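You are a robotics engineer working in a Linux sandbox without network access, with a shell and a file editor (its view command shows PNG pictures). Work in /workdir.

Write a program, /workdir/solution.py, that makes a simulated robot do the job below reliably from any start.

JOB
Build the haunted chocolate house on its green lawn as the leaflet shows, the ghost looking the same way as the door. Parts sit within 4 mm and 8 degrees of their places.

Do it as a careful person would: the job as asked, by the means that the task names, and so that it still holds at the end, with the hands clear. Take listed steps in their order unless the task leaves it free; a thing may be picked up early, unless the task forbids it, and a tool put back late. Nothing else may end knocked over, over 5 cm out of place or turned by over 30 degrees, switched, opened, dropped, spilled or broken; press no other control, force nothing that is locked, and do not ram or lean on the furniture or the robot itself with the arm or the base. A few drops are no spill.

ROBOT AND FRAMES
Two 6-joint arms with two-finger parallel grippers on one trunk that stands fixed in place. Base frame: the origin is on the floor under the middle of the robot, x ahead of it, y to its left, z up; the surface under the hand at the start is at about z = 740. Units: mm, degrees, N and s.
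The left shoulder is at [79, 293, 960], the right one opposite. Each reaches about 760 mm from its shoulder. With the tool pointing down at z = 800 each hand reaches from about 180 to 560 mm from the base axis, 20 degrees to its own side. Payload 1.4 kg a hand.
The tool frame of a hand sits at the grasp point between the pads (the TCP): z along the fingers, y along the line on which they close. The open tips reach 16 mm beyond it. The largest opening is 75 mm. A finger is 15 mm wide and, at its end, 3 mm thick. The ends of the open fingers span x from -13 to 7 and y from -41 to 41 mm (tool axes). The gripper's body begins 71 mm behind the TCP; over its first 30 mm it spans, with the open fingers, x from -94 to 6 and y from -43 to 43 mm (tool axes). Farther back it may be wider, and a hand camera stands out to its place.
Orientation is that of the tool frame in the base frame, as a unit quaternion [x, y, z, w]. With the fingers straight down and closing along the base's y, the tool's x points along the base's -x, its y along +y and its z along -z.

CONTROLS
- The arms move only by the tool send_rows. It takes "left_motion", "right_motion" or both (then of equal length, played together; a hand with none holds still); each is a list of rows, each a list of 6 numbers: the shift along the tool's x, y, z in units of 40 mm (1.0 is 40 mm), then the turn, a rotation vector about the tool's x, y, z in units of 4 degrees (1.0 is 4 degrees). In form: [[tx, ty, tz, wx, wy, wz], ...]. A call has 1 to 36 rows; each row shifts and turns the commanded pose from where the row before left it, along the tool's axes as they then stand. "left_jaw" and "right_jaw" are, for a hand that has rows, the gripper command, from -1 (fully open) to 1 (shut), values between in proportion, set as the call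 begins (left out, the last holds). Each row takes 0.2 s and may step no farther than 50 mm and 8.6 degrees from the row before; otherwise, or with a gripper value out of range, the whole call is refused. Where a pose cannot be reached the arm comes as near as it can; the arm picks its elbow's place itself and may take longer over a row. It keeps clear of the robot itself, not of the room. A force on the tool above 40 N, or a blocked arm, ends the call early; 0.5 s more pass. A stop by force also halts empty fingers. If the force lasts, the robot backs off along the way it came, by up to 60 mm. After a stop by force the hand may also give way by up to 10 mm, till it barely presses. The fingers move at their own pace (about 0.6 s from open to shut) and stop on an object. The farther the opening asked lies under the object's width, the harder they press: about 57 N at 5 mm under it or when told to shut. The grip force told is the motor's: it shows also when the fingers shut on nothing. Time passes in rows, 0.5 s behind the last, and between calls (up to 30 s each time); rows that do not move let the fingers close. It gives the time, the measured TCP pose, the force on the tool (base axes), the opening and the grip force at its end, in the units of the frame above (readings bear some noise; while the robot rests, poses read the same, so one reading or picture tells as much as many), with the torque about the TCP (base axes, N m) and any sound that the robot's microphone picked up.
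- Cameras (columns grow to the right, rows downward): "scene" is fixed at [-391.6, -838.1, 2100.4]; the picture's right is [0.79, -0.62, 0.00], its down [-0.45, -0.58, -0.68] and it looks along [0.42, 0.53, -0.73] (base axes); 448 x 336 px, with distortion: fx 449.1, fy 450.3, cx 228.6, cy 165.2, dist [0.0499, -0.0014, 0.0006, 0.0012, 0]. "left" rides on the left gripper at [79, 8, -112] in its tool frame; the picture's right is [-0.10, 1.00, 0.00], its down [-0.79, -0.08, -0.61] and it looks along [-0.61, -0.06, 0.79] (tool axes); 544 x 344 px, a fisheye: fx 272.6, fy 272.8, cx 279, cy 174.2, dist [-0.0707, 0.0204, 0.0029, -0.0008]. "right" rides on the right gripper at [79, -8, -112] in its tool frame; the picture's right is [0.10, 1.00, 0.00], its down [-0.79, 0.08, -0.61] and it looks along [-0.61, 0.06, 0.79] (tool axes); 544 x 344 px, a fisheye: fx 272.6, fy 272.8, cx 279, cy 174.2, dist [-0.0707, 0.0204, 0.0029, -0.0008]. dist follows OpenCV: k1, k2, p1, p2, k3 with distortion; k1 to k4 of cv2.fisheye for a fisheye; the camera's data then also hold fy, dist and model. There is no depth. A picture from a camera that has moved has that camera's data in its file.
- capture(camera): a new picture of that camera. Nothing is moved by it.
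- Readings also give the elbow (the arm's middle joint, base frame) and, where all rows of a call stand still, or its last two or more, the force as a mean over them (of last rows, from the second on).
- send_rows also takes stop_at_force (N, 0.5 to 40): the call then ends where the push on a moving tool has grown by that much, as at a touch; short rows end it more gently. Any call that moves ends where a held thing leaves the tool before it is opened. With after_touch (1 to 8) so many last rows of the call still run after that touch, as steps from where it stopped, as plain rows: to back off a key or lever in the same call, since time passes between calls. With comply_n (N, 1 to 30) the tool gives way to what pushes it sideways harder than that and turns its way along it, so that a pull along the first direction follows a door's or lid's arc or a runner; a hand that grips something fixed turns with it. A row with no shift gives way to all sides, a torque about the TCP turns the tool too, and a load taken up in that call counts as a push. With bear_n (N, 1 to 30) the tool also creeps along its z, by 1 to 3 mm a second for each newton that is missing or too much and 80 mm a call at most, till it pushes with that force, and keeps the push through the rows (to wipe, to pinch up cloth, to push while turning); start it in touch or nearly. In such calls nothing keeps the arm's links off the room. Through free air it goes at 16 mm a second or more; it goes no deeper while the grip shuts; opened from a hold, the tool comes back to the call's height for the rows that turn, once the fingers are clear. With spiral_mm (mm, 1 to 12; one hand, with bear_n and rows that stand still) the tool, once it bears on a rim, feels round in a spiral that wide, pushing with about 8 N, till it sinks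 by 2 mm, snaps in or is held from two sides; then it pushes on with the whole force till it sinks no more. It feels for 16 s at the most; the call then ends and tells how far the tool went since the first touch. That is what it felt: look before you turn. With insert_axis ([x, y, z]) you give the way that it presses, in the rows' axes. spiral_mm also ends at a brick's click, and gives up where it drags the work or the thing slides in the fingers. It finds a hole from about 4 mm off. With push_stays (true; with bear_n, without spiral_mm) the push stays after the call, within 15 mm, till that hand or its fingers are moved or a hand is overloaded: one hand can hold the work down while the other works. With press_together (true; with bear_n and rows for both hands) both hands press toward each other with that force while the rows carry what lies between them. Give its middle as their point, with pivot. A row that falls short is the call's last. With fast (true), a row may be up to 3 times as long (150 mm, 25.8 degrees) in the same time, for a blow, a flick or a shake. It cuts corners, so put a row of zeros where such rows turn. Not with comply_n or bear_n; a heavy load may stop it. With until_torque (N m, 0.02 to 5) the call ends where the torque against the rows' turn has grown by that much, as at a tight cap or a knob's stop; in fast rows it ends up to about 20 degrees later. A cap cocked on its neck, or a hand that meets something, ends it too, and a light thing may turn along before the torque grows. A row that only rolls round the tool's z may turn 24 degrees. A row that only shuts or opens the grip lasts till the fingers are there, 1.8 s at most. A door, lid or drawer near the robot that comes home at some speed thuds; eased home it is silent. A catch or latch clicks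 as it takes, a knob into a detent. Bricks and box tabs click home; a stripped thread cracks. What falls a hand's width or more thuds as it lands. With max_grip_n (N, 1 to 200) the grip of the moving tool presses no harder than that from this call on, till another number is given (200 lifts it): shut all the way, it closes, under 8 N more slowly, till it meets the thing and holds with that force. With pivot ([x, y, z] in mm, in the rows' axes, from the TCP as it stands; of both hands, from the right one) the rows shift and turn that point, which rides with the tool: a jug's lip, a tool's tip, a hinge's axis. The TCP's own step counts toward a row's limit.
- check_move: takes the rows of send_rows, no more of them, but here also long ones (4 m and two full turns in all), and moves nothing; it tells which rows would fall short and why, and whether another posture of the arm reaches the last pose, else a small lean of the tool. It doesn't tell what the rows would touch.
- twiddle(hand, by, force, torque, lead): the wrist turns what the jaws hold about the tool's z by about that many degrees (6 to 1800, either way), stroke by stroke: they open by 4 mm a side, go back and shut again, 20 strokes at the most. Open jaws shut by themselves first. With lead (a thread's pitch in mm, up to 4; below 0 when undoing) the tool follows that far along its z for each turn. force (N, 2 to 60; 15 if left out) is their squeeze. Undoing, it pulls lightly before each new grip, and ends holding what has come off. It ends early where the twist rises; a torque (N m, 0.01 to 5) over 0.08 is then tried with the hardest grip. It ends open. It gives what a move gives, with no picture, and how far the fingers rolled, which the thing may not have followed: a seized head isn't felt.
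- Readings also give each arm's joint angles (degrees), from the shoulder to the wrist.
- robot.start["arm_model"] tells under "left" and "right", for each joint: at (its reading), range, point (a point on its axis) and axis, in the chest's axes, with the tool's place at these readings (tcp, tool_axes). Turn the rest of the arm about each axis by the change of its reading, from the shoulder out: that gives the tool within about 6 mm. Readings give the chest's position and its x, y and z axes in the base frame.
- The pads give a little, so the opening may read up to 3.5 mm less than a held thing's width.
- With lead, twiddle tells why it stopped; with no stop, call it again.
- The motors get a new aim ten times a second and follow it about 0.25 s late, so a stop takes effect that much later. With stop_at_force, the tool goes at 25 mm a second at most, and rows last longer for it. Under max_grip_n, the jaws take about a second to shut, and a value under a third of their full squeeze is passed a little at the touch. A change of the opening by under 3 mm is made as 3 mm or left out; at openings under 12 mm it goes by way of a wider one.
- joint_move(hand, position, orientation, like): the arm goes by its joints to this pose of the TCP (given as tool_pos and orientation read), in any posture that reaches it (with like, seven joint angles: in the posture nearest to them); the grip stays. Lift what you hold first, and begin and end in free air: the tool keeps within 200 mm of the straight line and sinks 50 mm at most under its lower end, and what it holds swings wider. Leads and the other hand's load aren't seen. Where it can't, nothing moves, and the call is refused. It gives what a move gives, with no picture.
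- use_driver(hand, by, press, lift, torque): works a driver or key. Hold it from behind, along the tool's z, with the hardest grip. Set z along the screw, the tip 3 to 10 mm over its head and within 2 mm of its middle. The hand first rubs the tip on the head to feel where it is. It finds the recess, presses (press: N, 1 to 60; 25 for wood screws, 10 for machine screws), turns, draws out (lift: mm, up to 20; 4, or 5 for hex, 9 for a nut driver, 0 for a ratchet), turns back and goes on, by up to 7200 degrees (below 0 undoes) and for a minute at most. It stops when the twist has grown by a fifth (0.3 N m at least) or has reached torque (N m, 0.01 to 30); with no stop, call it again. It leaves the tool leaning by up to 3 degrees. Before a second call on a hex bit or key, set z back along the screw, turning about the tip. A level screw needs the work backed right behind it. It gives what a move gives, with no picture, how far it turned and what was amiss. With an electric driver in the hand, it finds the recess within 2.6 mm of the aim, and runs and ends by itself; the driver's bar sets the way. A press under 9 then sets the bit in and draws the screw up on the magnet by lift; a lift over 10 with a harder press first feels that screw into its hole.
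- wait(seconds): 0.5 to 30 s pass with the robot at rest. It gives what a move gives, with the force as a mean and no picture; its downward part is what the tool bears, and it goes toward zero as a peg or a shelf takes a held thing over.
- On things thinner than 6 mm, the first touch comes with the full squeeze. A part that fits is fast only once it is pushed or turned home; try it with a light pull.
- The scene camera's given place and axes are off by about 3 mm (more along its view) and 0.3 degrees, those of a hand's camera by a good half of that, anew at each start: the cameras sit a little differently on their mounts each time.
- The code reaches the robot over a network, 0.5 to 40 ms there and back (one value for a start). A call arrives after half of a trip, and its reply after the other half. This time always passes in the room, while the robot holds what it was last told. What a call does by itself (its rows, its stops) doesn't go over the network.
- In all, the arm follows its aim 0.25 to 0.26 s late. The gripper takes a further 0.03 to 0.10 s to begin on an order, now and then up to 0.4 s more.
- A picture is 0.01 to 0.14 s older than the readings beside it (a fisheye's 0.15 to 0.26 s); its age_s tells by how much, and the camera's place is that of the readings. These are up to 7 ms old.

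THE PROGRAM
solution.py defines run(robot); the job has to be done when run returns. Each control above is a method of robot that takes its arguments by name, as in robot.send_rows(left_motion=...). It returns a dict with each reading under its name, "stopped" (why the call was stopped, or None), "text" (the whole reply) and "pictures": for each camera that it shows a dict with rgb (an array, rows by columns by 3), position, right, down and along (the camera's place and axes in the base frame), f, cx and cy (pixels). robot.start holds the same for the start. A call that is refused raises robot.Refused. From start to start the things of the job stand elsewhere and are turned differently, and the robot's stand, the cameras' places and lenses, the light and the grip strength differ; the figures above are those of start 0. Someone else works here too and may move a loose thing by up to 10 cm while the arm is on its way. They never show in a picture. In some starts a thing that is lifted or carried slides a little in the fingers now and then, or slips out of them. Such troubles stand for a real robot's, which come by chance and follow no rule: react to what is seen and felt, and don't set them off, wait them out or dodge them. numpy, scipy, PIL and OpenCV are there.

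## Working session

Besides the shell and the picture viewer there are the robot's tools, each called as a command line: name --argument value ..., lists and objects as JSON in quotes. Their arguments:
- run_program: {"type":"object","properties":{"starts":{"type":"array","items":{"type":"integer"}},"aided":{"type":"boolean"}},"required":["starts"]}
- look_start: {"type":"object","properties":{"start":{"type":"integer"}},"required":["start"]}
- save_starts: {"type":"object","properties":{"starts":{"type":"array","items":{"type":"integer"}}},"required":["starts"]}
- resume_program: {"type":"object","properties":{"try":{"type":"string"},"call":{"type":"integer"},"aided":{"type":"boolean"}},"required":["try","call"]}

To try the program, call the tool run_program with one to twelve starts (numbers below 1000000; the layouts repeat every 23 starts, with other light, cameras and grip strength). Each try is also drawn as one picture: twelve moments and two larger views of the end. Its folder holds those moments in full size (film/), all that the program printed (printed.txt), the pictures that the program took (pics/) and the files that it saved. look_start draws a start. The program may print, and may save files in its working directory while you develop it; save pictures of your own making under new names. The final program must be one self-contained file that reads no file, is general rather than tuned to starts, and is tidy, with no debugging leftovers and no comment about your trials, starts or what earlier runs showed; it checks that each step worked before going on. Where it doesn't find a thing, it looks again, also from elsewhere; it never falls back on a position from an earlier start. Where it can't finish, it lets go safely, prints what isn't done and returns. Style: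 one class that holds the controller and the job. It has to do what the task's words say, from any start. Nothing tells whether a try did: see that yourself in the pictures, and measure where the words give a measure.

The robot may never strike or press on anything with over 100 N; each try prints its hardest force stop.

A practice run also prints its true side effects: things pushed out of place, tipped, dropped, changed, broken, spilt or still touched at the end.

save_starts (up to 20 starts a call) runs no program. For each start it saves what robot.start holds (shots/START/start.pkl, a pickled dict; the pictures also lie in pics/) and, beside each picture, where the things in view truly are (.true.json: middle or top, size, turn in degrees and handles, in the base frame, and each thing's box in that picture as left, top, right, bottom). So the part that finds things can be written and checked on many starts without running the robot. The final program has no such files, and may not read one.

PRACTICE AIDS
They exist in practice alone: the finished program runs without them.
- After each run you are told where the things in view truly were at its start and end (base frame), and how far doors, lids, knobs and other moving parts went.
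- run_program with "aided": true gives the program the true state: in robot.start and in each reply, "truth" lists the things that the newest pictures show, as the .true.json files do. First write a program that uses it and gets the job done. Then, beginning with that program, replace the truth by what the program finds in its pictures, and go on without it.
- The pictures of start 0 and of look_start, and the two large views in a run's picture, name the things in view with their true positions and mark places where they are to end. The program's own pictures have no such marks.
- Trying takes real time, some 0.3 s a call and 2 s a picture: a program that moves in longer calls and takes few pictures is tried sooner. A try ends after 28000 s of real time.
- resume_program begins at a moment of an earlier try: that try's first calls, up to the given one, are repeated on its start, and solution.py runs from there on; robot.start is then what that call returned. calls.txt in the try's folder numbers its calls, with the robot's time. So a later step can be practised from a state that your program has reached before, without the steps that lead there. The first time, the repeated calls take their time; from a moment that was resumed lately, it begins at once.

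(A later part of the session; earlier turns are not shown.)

```bash
cd /workdir; export OMP_NUM_THREADS=1 OPENBLAS_NUM_THREADS=1
python3 - <<'E'
s=open('src/p2.py').read()
s=s.replace("('ghost', (88, -48, 6, 0)), ('pumpkin', (28, -56, 6, 0)))","('pumpkin', (28, -56, 6, 0)), ('ghost', (88, -48, 6, 0)))")
s=s.replace("""[((0, 0, 38), FACES, 8, 0), ((0, 0, 48), FACES, 8, 0.5), ((0, 0, 32), EDGES, 30, 0.5),
                  ((0, 0, 39), EDGES, 30, 1)],""","""[((0, 0, 38), FACES, 8, 0), ((0, 0, 47), FACES, 8, 0.7), ((0, 0, 33), EDGES, 30, 0.2)],""")
open('src/p2.py','w').write(s)
E
cat > pt7.py <<'E'
exec(open('pt.py').read().split("if __name__")[0])
r=Fake(19);b=B(r);b.T=truth(19);b.o=[]
b.reset(b.lawn,None,shift(400,100,740),0);b.leaflet.pose=shift(2000);b.block.pose=shift(2000)
def room(obs,tool,gap):
    p=apply(tool,HAND[:,:3]+HAND[:,4:]*[0,gap/2,0]);return (distances(obs,p)-HAND[:,3]).min()
rho=np.arange(300,541,20);phi=np.arange(-120,121,15)
L=np.array([[shift(60+p*np.cos(.4),300-p*np.sin(.4),740)@turn(Z,-np.degrees(.4)-90+f) for f in phi] for p in rho])
tot=0
for k,(th,base,spot) in enumerate(b.steps):
    th.parent,th.pose=base,b.seats(th,spot)[0]
    G=[g for g in b.grasps(th) if g.width<70];obs=b.obstacles(th)
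    R=np.array([room(obs,b.place(th)@g.pose,g.width+6) for g in G]);ok=R>3.2
    P=np.array([between(b.lawn.pose,b.place(th))@g.pose for g in G])[ok];C=np.array([g.cost for g in G])[ok]+3/R[ok].clip(0,12)
    T=L[:,:,None]@P
    J=np.minimum(joint_room(arm_joints('left',T)),joint_room(arm_joints('left',shift(z=40)@T)))
    cost=np.where(J>4,C+12/J.clip(1),9.9).min(-1);tot=tot+cost
    if k in (0,1,2,7,8,9):
      print(k,th.kind);print('    ',' '.join('%4d'%f for f in phi))
      for p,c in zip(rho,cost): print('%4d'%p,' '.join('%4.1f'%x for x in c))
print('total');print('    ',' '.join('%4d'%f for f in phi))
for p,c in zip(rho,tot): print('%4d'%p,' '.join('%4.1f'%x for x in c))
E
python3 pt7.py
```

```text
0 side wall
     -120 -105  -90  -75  -60  -45  -30  -15    0   15   30   45   60   75   90  105  120
 300  0.6  0.6  0.6  0.6  0.6  0.6  0.6  0.6  0.6  0.5  0.5  0.5  0.5  0.6  0.6  0.6  0.6
 320  0.6  0.6  0.6  0.6  0.6  0.6  0.6  0.6  0.6  0.6  0.5  0.5  0.5  0.5  0.6  0.6  0.5
 340  0.6  0.6  0.6  0.6  0.6  0.6  0.6  0.6  0.6  0.6  0.6  0.5  0.5  0.5  0.5  0.5  0.5
 360  0.7  0.7  0.7  0.7  0.7  0.7  0.6  0.6  0.6  0.6  0.6  0.6  0.5  0.5  0.5  0.5  0.5
 380  0.7  0.7  0.7  0.8  0.7  0.7  0.7  0.6  0.6  0.6  0.6  0.6  0.6  0.5  0.5  0.5  0.5
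 400  0.7  0.8  0.8  0.9  0.8  0.8  0.7  0.7  0.6  0.6  0.6  0.6  0.6  0.6  0.6  0.5  0.5
 420  0.8  0.8  1.0  0.9  0.9  0.8  0.8  0.7  0.7  0.6  0.6  0.6  0.6  0.6  0.6  0.6  0.6
 440  1.0  1.0  2.1  1.1  1.1  0.9  0.8  0.8  0.7  0.7  0.6  0.6  0.6  0.6  0.6  0.6  0.6
 460  1.2  1.7  9.9  1.5  1.4  1.1  0.9  0.8  0.8  0.7  0.7  0.6  0.6  0.6  0.6  0.6  0.6
 480  1.4  9.9  9.9  9.9  2.0  1.4  1.1  1.0  0.8  0.8  0.7  0.7  0.7  0.6  0.6  0.6  0.6
 500  1.6  9.9  9.9  9.9  2.2  1.8  1.4  1.1  1.0  0.8  0.8  0.7  0.7  0.7  0.6  0.7  0.7
 520  2.4  9.9  9.9  9.9  2.9  2.2  1.6  1.4  1.1  1.0  0.8  0.8  0.8  0.7  0.7  0.7  0.7
 540  4.8  9.9  9.9  9.9  5.7  2.7  2.0  1.5  1.4  1.1  1.0  0.8  0.8  0.8  0.7  0.8  0.7
1 side wall
     -120 -105  -90  -75  -60  -45  -30  -15    0   15   30   45   60   75   90  105  120
 300  0.5  0.5  0.5  0.5  0.5  0.5  0.5  0.5  0.5  0.6  0.6  0.6  0.6  0.5  0.6  0.5  0.5
 320  0.5  0.5  0.5  0.5  0.5  0.6  0.6  0.6  0.6  0.6  0.6  0.6  0.6  0.6  0.6  0.5  0.6
 340  0.5  0.5  0.6  0.5  0.6  0.6  0.6  0.6  0.6  0.6  0.6  0.6  0.6  0.6  0.6  0.6  0.6
 360  0.5  0.5  0.6  0.6  0.6  0.6  0.6  0.6  0.6  0.6  0.6  0.6  0.6  0.6  0.6  0.6  0.6
 380  0.6  0.6  0.6  0.6  0.6  0.6  0.6  0.6  0.6  0.6  0.6  0.6  0.6  0.6  0.6  0.6  0.6
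 400  0.6  0.6  0.6  0.6  0.6  0.6  0.6  0.6  0.6  0.6  0.6  0.7  0.7  0.7  0.6  0.6  0.6
 420  0.6  0.6  0.6  0.6  0.6  0.6  0.6  0.6  0.7  0.7  0.7  0.7  0.7  0.7  0.7  0.7  0.7
 440  0.6  0.6  0.6  0.7  0.7  0.7  0.7  0.7  0.7  0.7  0.8  0.8  0.8  0.8  0.8  0.8  0.7
 460  0.7  0.7  0.7  0.7  0.7  0.7  0.7  0.7  0.8  0.8  0.8  0.8  0.9  0.9  0.9  0.8  0.8
 480  0.7  0.7  0.7  0.8  0.8  0.8  0.8  0.8  0.8  0.8  0.9  0.9  1.0  0.9  1.2  0.9  0.9
 500  0.8  0.8  0.8  0.9  0.9  0.8  0.8  0.8  0.9  1.0  1.0  1.1  1.3  1.2  9.9  1.2  1.1
 520  0.9  0.8  1.0  1.0  1.0  0.9  1.0  1.0  1.0  1.1  1.2  1.4  1.7  2.4  9.9  3.6  1.3
 540  1.0  1.0  1.8  1.0  1.2  1.1  1.1  1.1  1.2  1.4  1.5  1.7  2.3  9.9  9.9  9.9  1.7
2 moon gable
     -120 -105  -90  -75  -60  -45  -30  -15    0   15   30   45   60   75   90  105  120
 300  0.6  0.6  0.6  0.6  0.6  0.6  0.7  0.6  0.6  0.6  0.6  0.6  0.6  0.6  0.6  0.6  0.6
 320  0.6  0.6  0.6  0.6  0.6  0.7  0.7  0.7  0.7  0.7  0.7  0.6  0.6  0.6  0.6  0.6  0.6
 340  0.6  0.6  0.6  0.6  0.7  0.7  0.7  0.7  0.7  0.7  0.7  0.6  0.6  0.6  0.6  0.6  0.6
 360  0.6  0.6  0.6  0.7  0.7  0.7  0.7  0.8  0.7  0.7  0.7  0.7  0.6  0.6  0.6  0.6  0.6
 380  0.6  0.6  0.7  0.7  0.7  0.8  0.8  0.8  0.8  0.8  0.8  0.7  0.7  0.6  0.6  0.6  0.6
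 400  0.7  0.7  0.7  0.8  0.8  0.8  0.9  0.9  0.9  0.8  0.8  0.7  0.7  0.7  0.6  0.6  0.6
 420  0.7  0.7  0.8  0.8  0.8  0.9  1.0  1.0  1.2  1.0  0.9  0.8  0.7  0.7  0.7  0.6  0.6
 440  0.7  0.8  0.8  0.8  0.9  1.0  1.2  1.2  2.6  1.2  1.0  0.9  0.8  0.7  0.7  0.7  0.6
 460  0.8  0.8  0.8  0.9  1.0  1.1  1.4  1.6  9.9  1.9  1.3  1.0  0.8  0.8  0.7  0.7  0.7
 480  0.8  0.8  0.9  1.0  1.1  1.5  2.0  3.4  9.9  9.9  1.4  1.1  0.9  0.8  0.8  0.7  0.7
 500  0.9  0.9  1.0  1.1  1.4  1.8  2.3  9.9  9.9  9.9  1.5  1.3  1.0  0.9  0.8  0.8  0.8
 520  1.0  1.0  1.2  1.4  1.7  2.1  3.1  9.9  9.9  9.9  2.0  1.6  1.1  1.0  0.9  0.8  0.8
 540  1.1  1.2  1.4  1.6  2.0  2.6  4.1  9.9  9.9  9.9  3.1  2.0  1.4  1.1  1.0  0.9  0.8
7 tombstone
     -120 -105  -90  -75  -60  -45  -30  -15    0   15   30   45   60   75   90  105  120
 300  9.9  3.3  2.6  2.4  2.3  2.3  2.5  2.7  2.6  2.5  2.7  3.0  2.5  2.3  2.4  2.7  3.0
 320  9.9  4.4  2.6  2.4  2.3  2.3  2.4  2.6  2.6  2.5  2.7  2.7  2.4  2.3  2.4  2.7  3.0
 340  9.9  9.9  2.7  2.4  2.3  2.2  2.3  2.5  2.6  2.5  2.6  2.6  2.4  2.3  2.5  2.9  2.9
 360  9.9  9.9  2.9  2.4  2.3  2.2  2.3  2.4  2.6  2.5  2.7  2.5  2.3  2.3  2.5  3.0  2.9
 380  9.9  9.9  3.2  2.4  2.3  2.2  2.3  2.4  2.5  2.5  2.5  2.4  2.3  2.3  2.5  3.0  2.9
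 400  9.9  9.9  3.7  2.5  2.3  2.2  2.2  2.3  2.4  2.5  2.4  2.3  2.3  2.3  2.5  2.9  2.9
 420  9.9  9.9  4.3  2.5  2.3  2.2  2.2  2.3  2.3  2.4  2.4  2.3  2.2  2.3  2.6  2.9  2.8
 440  9.9  9.9  9.9  2.5  2.3  2.2  2.2  2.2  2.3  2.3  2.3  2.3  2.2  2.3  2.7  2.9  2.8
 460  9.9  9.9  9.9  2.6  2.3  2.2  2.2  2.2  2.3  2.3  2.3  2.2  2.2  2.3  2.8  2.8  2.8
 480  9.9  9.9  9.9  3.0  2.3  2.2  2.2  2.2  2.2  2.3  2.2  2.2  2.2  2.4  2.9  2.8  2.8
 500  9.9  9.9  9.9  9.9  2.3  2.2  2.2  2.2  2.2  2.2  2.2  2.2  2.2  2.4  2.8  2.8  2.8
 520  9.9  9.9  9.9  9.9  2.4  2.2  2.2  2.2  2.2  2.2  2.2  2.2  2.2  2.4  2.8  2.8  2.8
 540  9.9  9.9  9.9  9.9  2.7  2.2  2.2  2.2  2.2  2.2  2.2  2.2  2.2  2.4  2.8  2.8  2.8
8 tombstone
     -120 -105  -90  -75  -60  -45  -30  -15    0   15   30   45   60   75   90  105  120
 300  1.1  1.1  1.0  1.1  1.0  0.9  0.8  0.8  0.8  0.8  1.0  1.7  1.5  1.2  1.1  1.0  1.0
 320  1.1  1.1  1.1  1.1  1.1  0.9  0.9  0.8  0.8  0.8  0.9  1.7  1.5  1.2  1.1  1.0  1.0
 340  1.2  1.2  1.1  1.1  1.1  1.0  0.9  0.8  0.8  0.8  1.0  1.6  1.5  1.1  1.0  1.0  1.0
 360  1.2  1.2  1.2  1.1  1.1  1.1  0.9  0.8  0.8  0.8  1.0  1.8  1.6  1.1  1.0  1.0  1.0
 380  1.3  1.3  1.3  1.1  1.2  1.1  1.0  0.9  0.8  0.8  1.0  2.2  1.6  1.1  1.0  1.0  1.0
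 400  1.8  1.7  1.4  1.2  1.2  1.2  1.1  0.9  0.8  0.8  1.1  2.1  1.7  1.1  1.0  1.0  1.0
 420  2.3  2.1  2.0  1.4  1.3  1.2  1.2  0.9  0.8  0.8  1.1  2.1  1.8  1.2  1.0  1.0  1.0
 440  9.9  9.9  2.5  1.9  1.5  1.3  1.2  1.0  0.9  0.8  1.2  2.0  1.9  1.2  1.0  1.0  1.1
 460  9.9  9.9  9.9  3.4  1.5  1.4  1.2  1.1  0.9  0.9  1.2  2.0  1.9  1.2  1.0  1.0  1.1
 480  9.9  9.9  9.9  9.9  1.6  2.0  1.3  1.2  0.9  0.9  1.3  2.0  1.9  1.2  1.0  1.1  1.2
 500  9.9  9.9  9.9  9.9  2.6  2.0  1.6  1.3  1.0  0.9  1.3  1.9  1.9  1.2  1.1  1.1  1.3
 520  9.9  9.9  9.9  9.9  9.9  2.2  2.0  1.4  1.1  0.9  1.4  1.9  1.9  1.2  1.1  1.2  1.3
 540  9.9  9.9  9.9  9.9  9.9  2.7  2.0  1.9  1.4  0.9  1.4  1.9  1.9  1.2  1.1  1.3  1.4
9 pumpkin
     -120 -105  -90  -75  -60  -45  -30  -15    0   15   30   45   60   75   90  105  120
 300  0.9  0.8  0.9  1.0  1.3  1.4  1.7  2.3  2.2  2.0  2.0  2.0  1.3  1.0  0.9  0.9  0.9
 320  0.9  0.9  0.9  1.0  1.3  1.4  1.7  2.3  2.1  2.0  2.0  2.0  1.3  1.0  0.9  0.9  0.9
 340  0.9  0.9  0.9  1.0  1.3  1.4  1.8  2.3  2.2  2.0  2.0  2.0  1.4  1.0  0.9  0.9  0.9
 360  0.9  0.9  0.9  1.0  1.3  1.4  1.9  2.4  2.2  2.0  2.0  2.0  1.4  1.0  0.9  0.9  1.0
 380  0.9  0.9  0.9  1.0  1.4  1.5  2.0  2.5  2.2  2.0  2.0  2.1  1.5  1.0  0.9  1.0  1.0
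 400  1.0  0.9  0.9  1.0  1.4  1.5  2.0  2.4  2.3  2.1  2.1  2.1  1.5  1.0  1.0  1.0  1.1
 420  1.0  0.9  0.9  1.0  1.4  1.5  2.1  2.4  2.3  2.1  2.1  2.1  1.6  1.0  1.0  1.1  1.2
 440  1.1  1.0  0.9  1.1  1.4  1.5  2.1  2.3  2.3  2.1  2.1  2.1  1.6  1.1  1.1  1.2  1.7
 460  1.2  1.0  1.0  1.1  1.4  1.5  2.1  2.3  2.3  2.1  2.1  2.1  1.7  1.1  1.2  1.6  2.3
 480  1.5  1.1  1.0  1.1  1.4  1.5  2.2  2.3  2.2  2.1  2.1  2.2  1.7  1.2  1.6  1.8  2.6
 500  2.4  1.4  1.1  1.1  1.4  1.5  2.2  2.2  2.2  2.1  2.2  2.2  1.8  1.4  2.0  2.6  9.9
 520  2.5  2.4  1.2  1.1  1.4  1.5  2.2  2.2  2.2  2.2  2.2  2.2  1.8  2.0  2.1  2.7  9.9
 540  2.5  2.5  1.9  1.2  1.5  1.5  2.2  2.2  2.2  2.2  2.2  2.2  1.9  2.0  2.6  3.1  9.9
total
     -120 -105  -90  -75  -60  -45  -30  -15    0   15   30   45   60   75   90  105  120
 300 17.0 10.5  9.8  9.8 10.1 10.1 10.4 11.1 10.8 10.7 11.1 12.1 10.6  9.9  9.9 10.0 10.3
 320 17.2 11.6  9.9  9.9 10.2 10.1 10.4 11.1 10.8 10.7 11.1 11.9 10.7 10.0  9.9 10.1 10.3
 340 17.3 17.3 10.1 10.0 10.3 10.3 10.6 11.2 11.0 10.9 11.2 11.9 10.9 10.1 10.0 10.4 10.4
 360 17.5 17.5 10.5 10.2 10.5 10.5 10.8 11.4 11.3 11.1 11.5 12.2 11.1 10.3 10.2 10.7 10.6
 380 17.8 17.8 11.1 10.4 10.7 10.8 11.1 11.7 11.5 11.3 11.7 12.6 11.5 10.5 10.4 10.9 10.8
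 400 18.6 18.4 12.1 10.8 11.0 11.1 11.5 11.9 11.7 11.6 11.9 12.8 11.9 10.9 10.8 11.2 11.2
 420 19.5 19.3 13.9 11.3 11.5 11.4 12.0 12.1 12.2 11.9 12.2 13.2 12.4 11.4 11.3 11.6 11.7
 440 27.5 27.7 21.3 12.4 12.2 12.0 12.6 12.6 13.9 12.5 12.7 13.6 13.0 11.9 12.2 12.4 12.8
 460 28.3 28.8 36.9 15.0 13.1 12.7 13.2 13.4 21.6 13.6 13.4 14.2 14.1 13.0 13.6 13.4 14.3
 480 29.3 37.4 37.3 30.6 14.3 14.3 14.4 15.9 22.1 22.0 14.4 15.2 15.0 14.0 15.6 15.0 15.6
 500 30.7 38.1 37.9 38.2 16.4 15.4 15.9 22.9 23.0 23.0 15.4 16.4 16.5 15.9 25.6 17.5 31.6
 520 32.4 39.8 38.8 38.9 25.2 17.1 17.9 24.1 25.2 24.1 17.2 17.9 18.2 18.8 27.0 28.3 32.6
 540 35.7 40.7 41.0 40.0 29.6 19.7 20.3 25.9 34.2 25.9 19.7 20.0 20.6 27.9 35.8 35.7 34.2
```

```bash
cd /workdir && wc -l src/* && cat build.sh && cat src/p1*
```

```text
  128 src/dev.py
  406 src/p1.py
  474 src/p2.py
  249 src/p3.py
  328 src/p4.py
 1585 total
#!/bin/bash
# ./build.sh [dev]
cd /workdir; cat src/p1.py src/p2.py src/p3.py src/p4.py > solution.py
if [ -n "$1" ]; then cat src/dev.py >> solution.py; fi
if [ -n "$2" ]; then cat $2 >> solution.py; fi
"""Builds the haunted chocolate house on its lawn.

The hand cameras match outlines of the parts' models to their pictures. One Kalman filter
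keeps the places of all things together with the errors of both arms, so that a held part
and its hole are known relative to each other. Units: mm, degrees, N.
"""
import itertools
from types import SimpleNamespace as Record

import cv2
import numpy as np
from scipy.spatial import ConvexHull
from scipy.spatial.transform import Rotation

# ---------------------------------------------------------------- poses

X, Y, Z = range(3)
TABLE = 740.0
DOWN = np.diag([-1.0, 1.0, -1.0, 1.0])


def turn(axis, degrees):
    angle = np.radians(degrees)
    pose = np.tile(np.eye(4), np.shape(angle) + (1, 1))
    i, j = (axis + 1) % 3, (axis + 2) % 3
    pose[..., i, i] = pose[..., j, j] = np.cos(angle)
    pose[..., j, i] = np.sin(angle)
    pose[..., i, j] = -np.sin(angle)
    return pose


def shift(x=0.0, y=0.0, z=0.0):
    pose = np.eye(4)
    pose[:3, 3] = x, y, z
    return pose


def as_pose(step):
    """The pose made by a shift and a rotation vector (six numbers)."""
    pose = shift(*step[:3])
    pose[:3, :3] = Rotation.from_rotvec(step[3:], degrees=True).as_matrix()
    return pose


def as_step(pose):
    return np.r_[pose[:3, 3], Rotation.from_matrix(pose[:3, :3]).as_rotvec(degrees=True)]


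def between(start, end):
    """The end pose in the start pose's frame."""
    return np.linalg.inv(start) @ end


def apply(pose, points):
    return points @ np.swapaxes(pose[..., :3, :3], -1, -2) + pose[..., None, :3, 3]


def adjoint(pose):
    """Carries a small step from a pose's own frame into the frame that it is given in."""
    matrix = np.zeros((6, 6))
    matrix[:3, :3] = matrix[3:, 3:] = pose[:3, :3]
    matrix[:3, 3:] = np.radians(np.cross(pose[:3, 3], pose[:3, :3].T).T)
    return matrix


def length(vectors):
    return np.linalg.norm(vectors, axis=-1)


def unit(vectors):
    return vectors / (length(vectors)[..., None] + 1e-12)


# ---------------------------------------------------------------- arms

SIDE = {'left': 1.0, 'right': -1.0}
OTHER = {'left': 'right', 'right': 'left'}
LOWER = np.array([-148.0, -88.0, 20.0, -88.0, 2.0, -118.0])
UPPER = np.array([173.0, 118.0, 175.0, 88.0, 178.0, 118.0])
JOINT_AXES = (Z, Y, Y, Y, X, Z)
UPPER_ARM, FOREARM, WRIST = 264.0, (245.0, 60.0), 74.0
WRIST_TO_TOOL = shift(-44.0, 0.0, -166.3) @ DOWN


def joint_signs(hand):
    return np.array([-SIDE[hand], 1, 1, 1, SIDE[hand], SIDE[hand]])


def arm_frames(hand, joints):
    """The frames of the six joints and of the tool."""
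    angles = (np.asarray(joints) - [0, 0, 90, 90, 90, 0]) * joint_signs(hand)
    links = (shift(60, 300 * SIDE[hand], 960), shift(20), shift(z=UPPER_ARM),
             shift(FOREARM[0], 0, FOREARM[1]), shift(z=-WRIST), np.eye(4))
    frames = [np.eye(4)]
    for k, (link, axis) in enumerate(zip(links, JOINT_AXES)):
        frames.append(frames[-1] @ link @ turn(axis, angles[..., k]))
    return frames[1:] + [frames[-1] @ WRIST_TO_TOOL]


def arm_joints(hand, tool):
    """The joint angles for tool poses, elbow up; NaN beyond reach."""
    side = SIDE[hand]
    wrist = tool @ np.linalg.inv(WRIST_TO_TOOL)
    x, y, z = np.moveaxis(wrist[..., :3, 3] - [60, 300 * side, 960], -1, 0)
    heading = np.degrees(np.arctan2(y, x))
    local = turn(Z, -heading) @ wrist
    swing = np.degrees(np.arcsin(np.clip(-local[..., 1, 2], -1, 1)))
    pitch = np.arctan2(local[..., 0, 2], local[..., 2, 2])
    roll = np.degrees(np.arctan2(local[..., 1, 0], local[..., 1, 1]))
    out, up = np.hypot(x, y) - 20 + WRIST * np.sin(pitch), z + WRIST * np.cos(pitch)
    a, b, c = UPPER_ARM, np.hypot(*FOREARM), np.hypot(out, up)
    with np.errstate(invalid='ignore'):
        shoulder = np.degrees(np.arctan2(out, up) - np.arccos((a * a + c * c - b * b) / (2 * a * c)))
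        elbow = np.degrees(np.arccos((c * c - a * a - b * b) / (2 * a * b)) + np.arctan2(*FOREARM[::-1]))
    return np.stack([-side * heading, shoulder, elbow, np.degrees(pitch) - shoulder - elbow + 180,
                     90 + side * swing, side * roll], -1)


def joint_room(joints):
    """Degrees left to the nearest joint limit; negative beyond reach."""
    return np.nan_to_num(np.minimum(joints - LOWER, UPPER - joints).min(-1), nan=-99.0)


# ---------------------------------------------------------------- pictures

# A shade is a brightness, red over green and blue over green, as logarithms less the table's.
# Each colour runs from its shade in the dark to its shade in the light, with a spread about that line.
COLOURS = {
    'table': ((-0.70, 0.04, -0.03), (0.08, -0.01, 0.01), (0.12, 0.025, 0.04)),
    'wood': ((-1.05, 0.14, -0.15), (-0.15, 0.05, 0.04), (0.15, 0.03, 0.06)),
    'green': ((-0.78, -0.72, -0.13), (-0.40, -0.56, 0.02), (0.15, 0.06, 0.06)),
    'moss': ((-1.90, -0.65, -0.25), (-1.20, -0.72, -0.20), (0.25, 0.14, 0.14)),
    'hole': ((-1.65, -0.62, -0.16), (-0.55, -0.16, 0.27), (0.42, 0.10, 0.09)),
    'grey': ((-1.40, 0.05, -0.04), (-0.10, -0.21, 0.33), (0.36, 0.045, 0.055)),
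    'brown': ((-1.80, 0.32, -0.25), (-0.75, 0.08, 0.20), (0.20, 0.06, 0.13)),
    'yellow': ((-1.45, 0.20, -1.15), (-0.55, 0.08, -1.00), (0.18, 0.05, 0.22)),
    'orange': ((-1.30, 0.56, -1.05), (-0.18, 0.36, -0.22), (0.18, 0.05, 0.15)),
    'purple': ((-0.92, 0.23, 0.88), (-0.22, 0.02, 0.70), (0.20, 0.06, 0.16)),
    'cream': ((-0.55, -0.01, 0.03), (0.32, -0.14, 0.23), (0.14, 0.025, 0.035)),
    'paper': ((-0.15, -0.15, 0.27), (0.35, -0.17, 0.30), (0.12, 0.025, 0.035)),
    'black': ((-1.70, -0.08, 0.18), (-0.85, -0.16, 0.31), (0.20, 0.045, 0.08)),
}
COLOUR = {name: index for index, name in enumerate(COLOURS)}
DARK, LIGHT, BLUR = np.array(list(COLOURS.values()), np.float32).transpose(1, 0, 2)
COLOUR_VOLUME = BLUR.prod(1) * (1 + length((LIGHT - DARK) / BLUR) / 2.5)
TO_SHADES = np.array([[1 / 3, 1, 0], [1 / 3, -1, -1], [1 / 3, 0, 1]], np.float32)
CONTRAST = np.array([0.25, 0.07, 0.10], np.float32)


def shades(rgb):
    return np.log(rgb + 6.0) @ TO_SHADES


def likeness(shade, colour):
    """From 1 for a colour's own shades down to 0 far from them."""
    offset, run = (shade - DARK[colour]) / BLUR[colour], (LIGHT[colour] - DARK[colour]) / BLUR[colour]
    share = (np.einsum('...k,...k', offset, run) / (run * run).sum(-1)).clip(0, 1)
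    offset = offset - share[..., None] * run
    return 1 / (1 + np.einsum('...k,...k', offset, offset) / 12)


def bend(lens, angle):
    k, square = lens['dist'], angle * angle
    return 1 + square * (k[0] + square * (k[1] + square * (k[2] + square * k[3])))


def to_pixels(lens, points):
    radius = np.hypot(points[..., 0], points[..., 1]) + 1e-9
    angle = np.minimum(np.arctan2(radius, points[..., 2]), 1.6)
    scale = (angle * bend(lens, angle) / radius)[..., None]
    return points[..., :2] * scale * (lens['f'], lens['fy']) + (lens['cx'], lens['cy'])


def to_rays(lens, pixels):
    flat = (pixels - (lens['cx'], lens['cy'])) / (lens['f'], lens['fy'])
    angle = radius = length(flat)
    for _ in range(4):
        angle = radius / bend(lens, angle)
    return np.concatenate([unit(flat) * np.sin(angle)[..., None], np.cos(angle)[..., None]], -1)


def sample(image, pixels):
    """An image's values at a table of pixels."""
    return cv2.remap(image, pixels.astype(np.float32), None, cv2.INTER_LINEAR, borderMode=cv2.BORDER_REPLICATE)


# ---------------------------------------------------------------- models of the things

def box(xs, ys, zs):
    return np.array(list(itertools.product(xs, ys, zs)), float)


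def plate(outline, front=-4.0, back=4.0, x=0.0):
    """An upright plate from the right half of its outline (x, z)."""
    return np.array([(x + side * u, y, z) for u, z in outline for side in (-1, 1) for y in (front, back)], float)


def lathe(profile, x=0.0, y=0.0, sides=20):
    """A round body from its profile (radius, z)."""
    angles = np.arange(sides) * 2 * np.pi / sides
    grow = 1 + (np.pi / sides) ** 2 / 3
    return np.array([(x + r * grow * np.cos(a), y + r * grow * np.sin(a), z) for r, z in profile for a in angles])


def arc(radius, z, angles=(0, 22.5, 45, 67.5, 90), height=None):
    return [(radius * np.cos(a), z + (height or radius) * np.sin(a)) for a in np.radians(angles)]


def model(*bodies, marks=()):
    """Joins convex bodies and flat marks on them, each given as (corners, colour)."""
    planes, firsts, edges, faces, owners = [], [], [], [], []
    pieces = list(bodies) + list(marks)
    for index, (corners, _) in enumerate(pieces):
        hull = ConvexHull(corners)
        own, face = np.unique(np.round(hull.equations, 5), axis=0, return_inverse=True)
        face = face.ravel() + len(planes)
        firsts.append(len(planes))
        planes.extend(own)
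        for i, k in itertools.product(range(len(face)), range(3)):
            if face[i] < face[hull.neighbors[i, k]]:
                edges.append(corners[np.delete(hull.simplices[i], k)])
                faces.append((face[i], face[hull.neighbors[i, k]]))
                owners.append(index)
    corners = np.vstack([corners for corners, _ in bodies])
    middle = (corners.min(0) + corners.max(0)) / 2
    return Record(planes=np.array(planes), firsts=firsts, edges=np.array(edges), faces=np.array(faces),
                  owners=np.array(owners), colours=np.array([COLOUR[colour] for _, colour in pieces]),
                  bodies=len(bodies), pieces=pieces, corners=corners, middle=middle,
                  radius=length(corners - middle).max())


def slot(x, y, size_x, size_y, top):
    return box((x - size_x / 2, x + size_x / 2), (y - size_y / 2, y + size_y / 2), (top - 0.1, top + 0.02)), 'hole'


def socket(x, y, radius):
    return lathe([(radius, 15.9), (radius, 16.02)], x, y), 'hole'


def window(x, sill, top):
    return plate([(9.2, sill)] + arc(9.2, top - 9), -4.9, 4.9, x), 'yellow'


def tab(half_width, colour='brown'):
    return plate([(half_width, 0), (half_width, 10)]), colour


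def peg(radius, colour, height=10.0):
    return lathe([(radius, 0), (radius, height)]), colour


def roof_slope(side):
    outline = [(0, 58.7), (0, 65.5), (68, 3.7), (64.6, 0)]
    return np.array([(side * x, y, z) for x, z in outline for y in (-56, 56)], float), 'purple'


GABLE = (plate([(55, 9.5), (55, 68), (0, 118)]), 'brown'), tab(40)
MODELS = {
    'lawn': model(
        (box((-140, 140), (-100, 100), (0, 6)), 'grey'), (box((-125, 125), (-85, 85), (6, 15.98)), 'moss'),
        marks=[(box((-125, 125), (-85, 85), (15.9, 16)), 'green'),
               slot(-25, 63, 81, 9, 16), slot(-25, -19, 81, 9, 16), slot(-76, 22, 9, 53, 16), slot(26, 22, 9, 53, 16),
               slot(-96, -60, 27, 9, 16), slot(-54, -60, 27, 9, 16),
               socket(88, -48, 14.5), socket(28, -56, 11.5), socket(80, 32, 20.5)]),
    'block': model((box((-65, 65), (-115, 115), (0, 18)), 'wood')),
    'leaflet': model((np.vstack([plate([(210, 0)], -96.5, -94), plate([(210, 265)], 94, 96.5)]), 'paper')),
    'side wall': model((plate([(36, 9.5), (36, 64)]), 'brown'), tab(26),
                       marks=[window(-16, 25, 52), window(16, 25, 52)]),
    'moon gable': model(*GABLE, marks=[(plate(arc(20, 64, range(-90, 91, 18)), -4.6, 4.6), 'cream')]),
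    'door gable': model(*GABLE, marks=[window(-35.5, 31, 56), window(35.5, 31, 56), window(0, 69, 92),
                                       (plate([(14, 11)] + arc(14, 38), -6.6, -4), 'orange')]),
    'tombstone': model((plate([(15, 9.5)] + arc(15, 29)), 'grey'), tab(13, 'grey')),
    'roof': model(roof_slope(-1), roof_slope(1), (box((-9.6, 9.6), (-9.6, 9.6), (59, 91.8)), 'brown')),
    'tower': model((lathe([(19.9, 0), (19.9, 118)]), 'brown')),
    'spire': model((lathe([(22.8, 9), (22.8, 19), (1.6, 64.5)]), 'purple'), peg(13.5, 'purple', 9)),
    'ghost': model((lathe([(16.8, 9.5), (15, 20)]), 'cream'),
                   (lathe([(15, 20)] + arc(13.6, 43, height=15)), 'cream'), peg(14, 'cream')),
    'pumpkin': model((lathe(arc(19.5, 25, range(-60, 61, 20), height=17.3)), 'orange'), peg(11, 'orange'),
                     (lathe([(2.5, 39), (2.5, 46)], sides=8), 'green')),
}


def gripper_bodies(gap, grow=0.0):
    """The fingers and the gripper's body in the tool frame, grown on their outer sides."""
    sections = ((16 + grow, -8, 7, 3), (-15, -27, 9, 6), (-45, -50, 11, 17), (-68, -92, 12, 24))
    bodies = [box((-94, 6 + 4 * grow), (-43 - grow, 43 + grow), (-100, -70 + 3 * grow))]
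    for side, pair in itertools.product((-1, 1), zip(sections, sections[1:])):
        bodies.append(np.vstack([box((back, front + grow), side * (gap / 2 + np.array([0, thick + grow])), [z])
                                 for z, back, front, thick in pair]))
    return bodies


def first_hits(shape, pose, rays):
    """How far rays from the origin run till they meet a model at a pose, and the piece that they meet."""
    depth, piece = np.full(len(rays), np.inf), np.zeros(len(rays), int)
    middle = apply(pose, shape.middle)[0]
    near = np.flatnonzero(length(middle - np.maximum(rays @ middle, 0)[:, None] * rays) < shape.radius + 1)
    if len(near):
        normals = shape.planes[:, :3] @ pose[:3, :3].T
        rate = rays[near] @ normals.T + 1e-12
        reach = (normals @ pose[:3, 3] - shape.planes[:, 3]) / rate
        enter = np.maximum.reduceat(np.where(rate < 0, reach, 0.0), shape.firsts, axis=1)
        leave = np.minimum.reduceat(np.where(rate > 0, reach, np.inf), shape.firsts, axis=1)
        enter[enter >= leave] = np.inf
        depth[near], piece[near] = enter.min(1), enter.argmin(1)
    return depth, piece


def contour(shape, pose, lens, spacing=4.0):
    """Points on the outlines of a model's pieces as the camera sees them, with their pixels and outward normals."""
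    eye = np.linalg.inv(pose)[:, 3]
    facing = shape.planes @ eye > 0
    rim = np.flatnonzero(facing[shape.faces[:, 0]] != facing[shape.faces[:, 1]])
    ends = to_pixels(lens, apply(pose, shape.edges[rim]))
    counts = np.minimum(length(ends[:, 1] - ends[:, 0]) / spacing, 60)
    counts = np.diff(np.floor(np.r_[0.5, 0.5 + np.cumsum(counts)])).astype(int)
    edge = np.repeat(rim, counts)
    share = (np.arange(len(edge)) - np.repeat(np.cumsum(counts) - counts, counts) + 0.5) / np.repeat(counts, counts)
    along = shape.edges[edge, 1] - shape.edges[edge, 0]
    points = shape.edges[edge, 0] + share[:, None] * along
    outward = unit(shape.planes[shape.faces[edge], :3].sum(1))
    pixels, ahead, outside = to_pixels(lens, apply(pose, np.stack([points, points + 0.05 * unit(along),
                                                                   points + 0.05 * outward])))
    normals = unit(ahead - pixels)[:, ::-1] * [1, -1]
    normals *= np.sign(((outside - pixels) * normals).sum(1))[:, None]
    return points, pixels, normals, shape.owners[edge]


def pixel_rates(lens, pose, points):
    """How the points' pixels move with a small step of their frame: points by 2 by 6."""
    moved = np.stack([pose @ as_pose(step) for step in 0.02 * np.eye(6)])
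    return (to_pixels(lens, apply(moved, points)) - to_pixels(lens, apply(pose, points))).transpose(1, 2, 0) / 0.02


def find_edges(view, pixels, normals, inner, outer, reach):
    """Searches along the normals for the step from the inner to the outer colour (-1: any other).

    Returns how far out it lies and how well it shows, from 0 to 1.
    """
    offsets = np.arange(-reach - 2, reach + 2.1, 0.5)
    line = pixels[:, None] + offsets[:, None] * normals[:, None]
    across = (normals[:, ::-1] * [1, -1])[:, None]
    rgb = sum(sample(view.rgb, line + side * across) for side in (-1, 0, 1)) / 3
    shade = shades(rgb) - view.table
    inside, outside = shade[:, :-8], shade[:, 8:]
    step = (shade[:, 2:-6] - shade[:, 6:-2]) / CONTRAST
    fits_inside = likeness(inside, inner[:, None]) ** 2
    fits_outside = np.where(outer[:, None] >= 0, likeness(outside, outer[:, None]) ** 2,
                            1 - 0.8 * likeness(outside, inner[:, None]) ** 3)
    strength = np.maximum((step * unit((inside - outside) / CONTRAST)).sum(-1), 0)
    peak = np.zeros(strength.shape, bool)
    peak[:, 1:-1] = (strength[:, 1:-1] >= strength[:, :-2]) & (strength[:, 1:-1] > strength[:, 2:])
    quality = peak * fits_inside * fits_outside * strength ** 2 / (strength ** 2 + 1.0)
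    best = (quality * np.exp(-0.4 * (offsets[4:-4] / reach) ** 2)).argmax(1)
    rows = np.arange(len(best))
    window = rgb[rows[:, None], best[:, None] + np.arange(9)]
    direction = (step[rows, best] / CONTRAST) @ TO_SHADES.T / (window.mean(1) + 6)
    slope = np.maximum(-np.diff((window * direction[:, None]).sum(-1)), 0) ** 2 + 1e-12
    return offsets[best + 4] + slope @ np.arange(-1.75, 2, 0.5) / slope.sum(1), quality[rows, best]


# ---------------------------------------------------------------- clearances

def skin(corners, spacing):
    """Points all over a convex body, on its edges first."""
    shape = model((corners, 'black'))
    points = [np.linspace(a, b, int(2 * length(b - a) / spacing) + 2) for a, b in shape.edges]
    for a, b, c in corners[ConvexHull(corners).simplices]:
        count = int(2 * max(length(b - a), length(c - a)) / spacing) + 1
        points.append(a + np.array([(i, j) for i in range(count) for j in range(count - i)]) @ [b - a, c - a] / count)
    points = np.vstack(points)
    return np.vstack([corners, points[np.unique(points // spacing, axis=0, return_index=True)[1]]])


def hand_balls():
    """Balls that cover the shut hand: middle, radius, and which way each goes as the fingers open."""
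    balls = [(-44, 0, z, 30, 0) for z in (-120, -150, -180)] + [(x, 0, -130, 12, 0) for x in (0, 20, 40, 60)]
    balls.append((88, 0, -124, 28, 0))
    for index, body in enumerate(gripper_bodies(0.0)):
        side = np.sign(body[:, 1].mean()) if index else 0
        balls += [(*point, 0, side) for point in skin(body, 7 if body[:, 2].max() > 0 else 12)]
    return np.array(balls)


HAND = hand_balls()
SKINS = {kind: np.vstack([skin(corners, 10) for corners, _ in shape.pieces[:shape.bodies]])
         for kind, shape in MODELS.items() if kind != 'leaflet'}
ROBOT_SLAB = model((box((-80, 165), (-440, 440), (795, 868)), 'black'))
LEAFLET_SPACE = model((np.vstack([plate([(250, 0)], -100, 130), plate([(250, 270)], 92, 130)]), 'paper'))
UNSEEN_SPACE = model((box((150, 900), (-700, 800), (TABLE, 875)), 'black'))
UNSEEN_LEAFLET = model((box((640, 1000), (-700, 800), (TABLE, 1010)), 'black'))
FAR = 70.0


def distances(obstacles, points):
    """How far points lie from the table or the nearest obstacle (a model with its pose), up to FAR."""
    nearest = np.minimum(points[..., 2] - TABLE, FAR)
    low, high = points.reshape(-1, 3).min(0), points.reshape(-1, 3).max(0)
    for shape, pose in obstacles:
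        middle = apply(pose, shape.middle)[0]
        if length(middle - middle.clip(low, high)) < shape.radius + FAR:
            local = apply(np.linalg.inv(pose), points)
            near = ((local > shape.corners.min(0) - FAR) & (local < shape.corners.max(0) + FAR)).all(-1)
            beyond = np.maximum.reduceat(local[near] @ shape.planes[:, :3].T + shape.planes[:, 3], shape.firsts, axis=1)
            nearest[near] = np.minimum(nearest[near], beyond[:, :shape.bodies].min(1))
    return nearest
```

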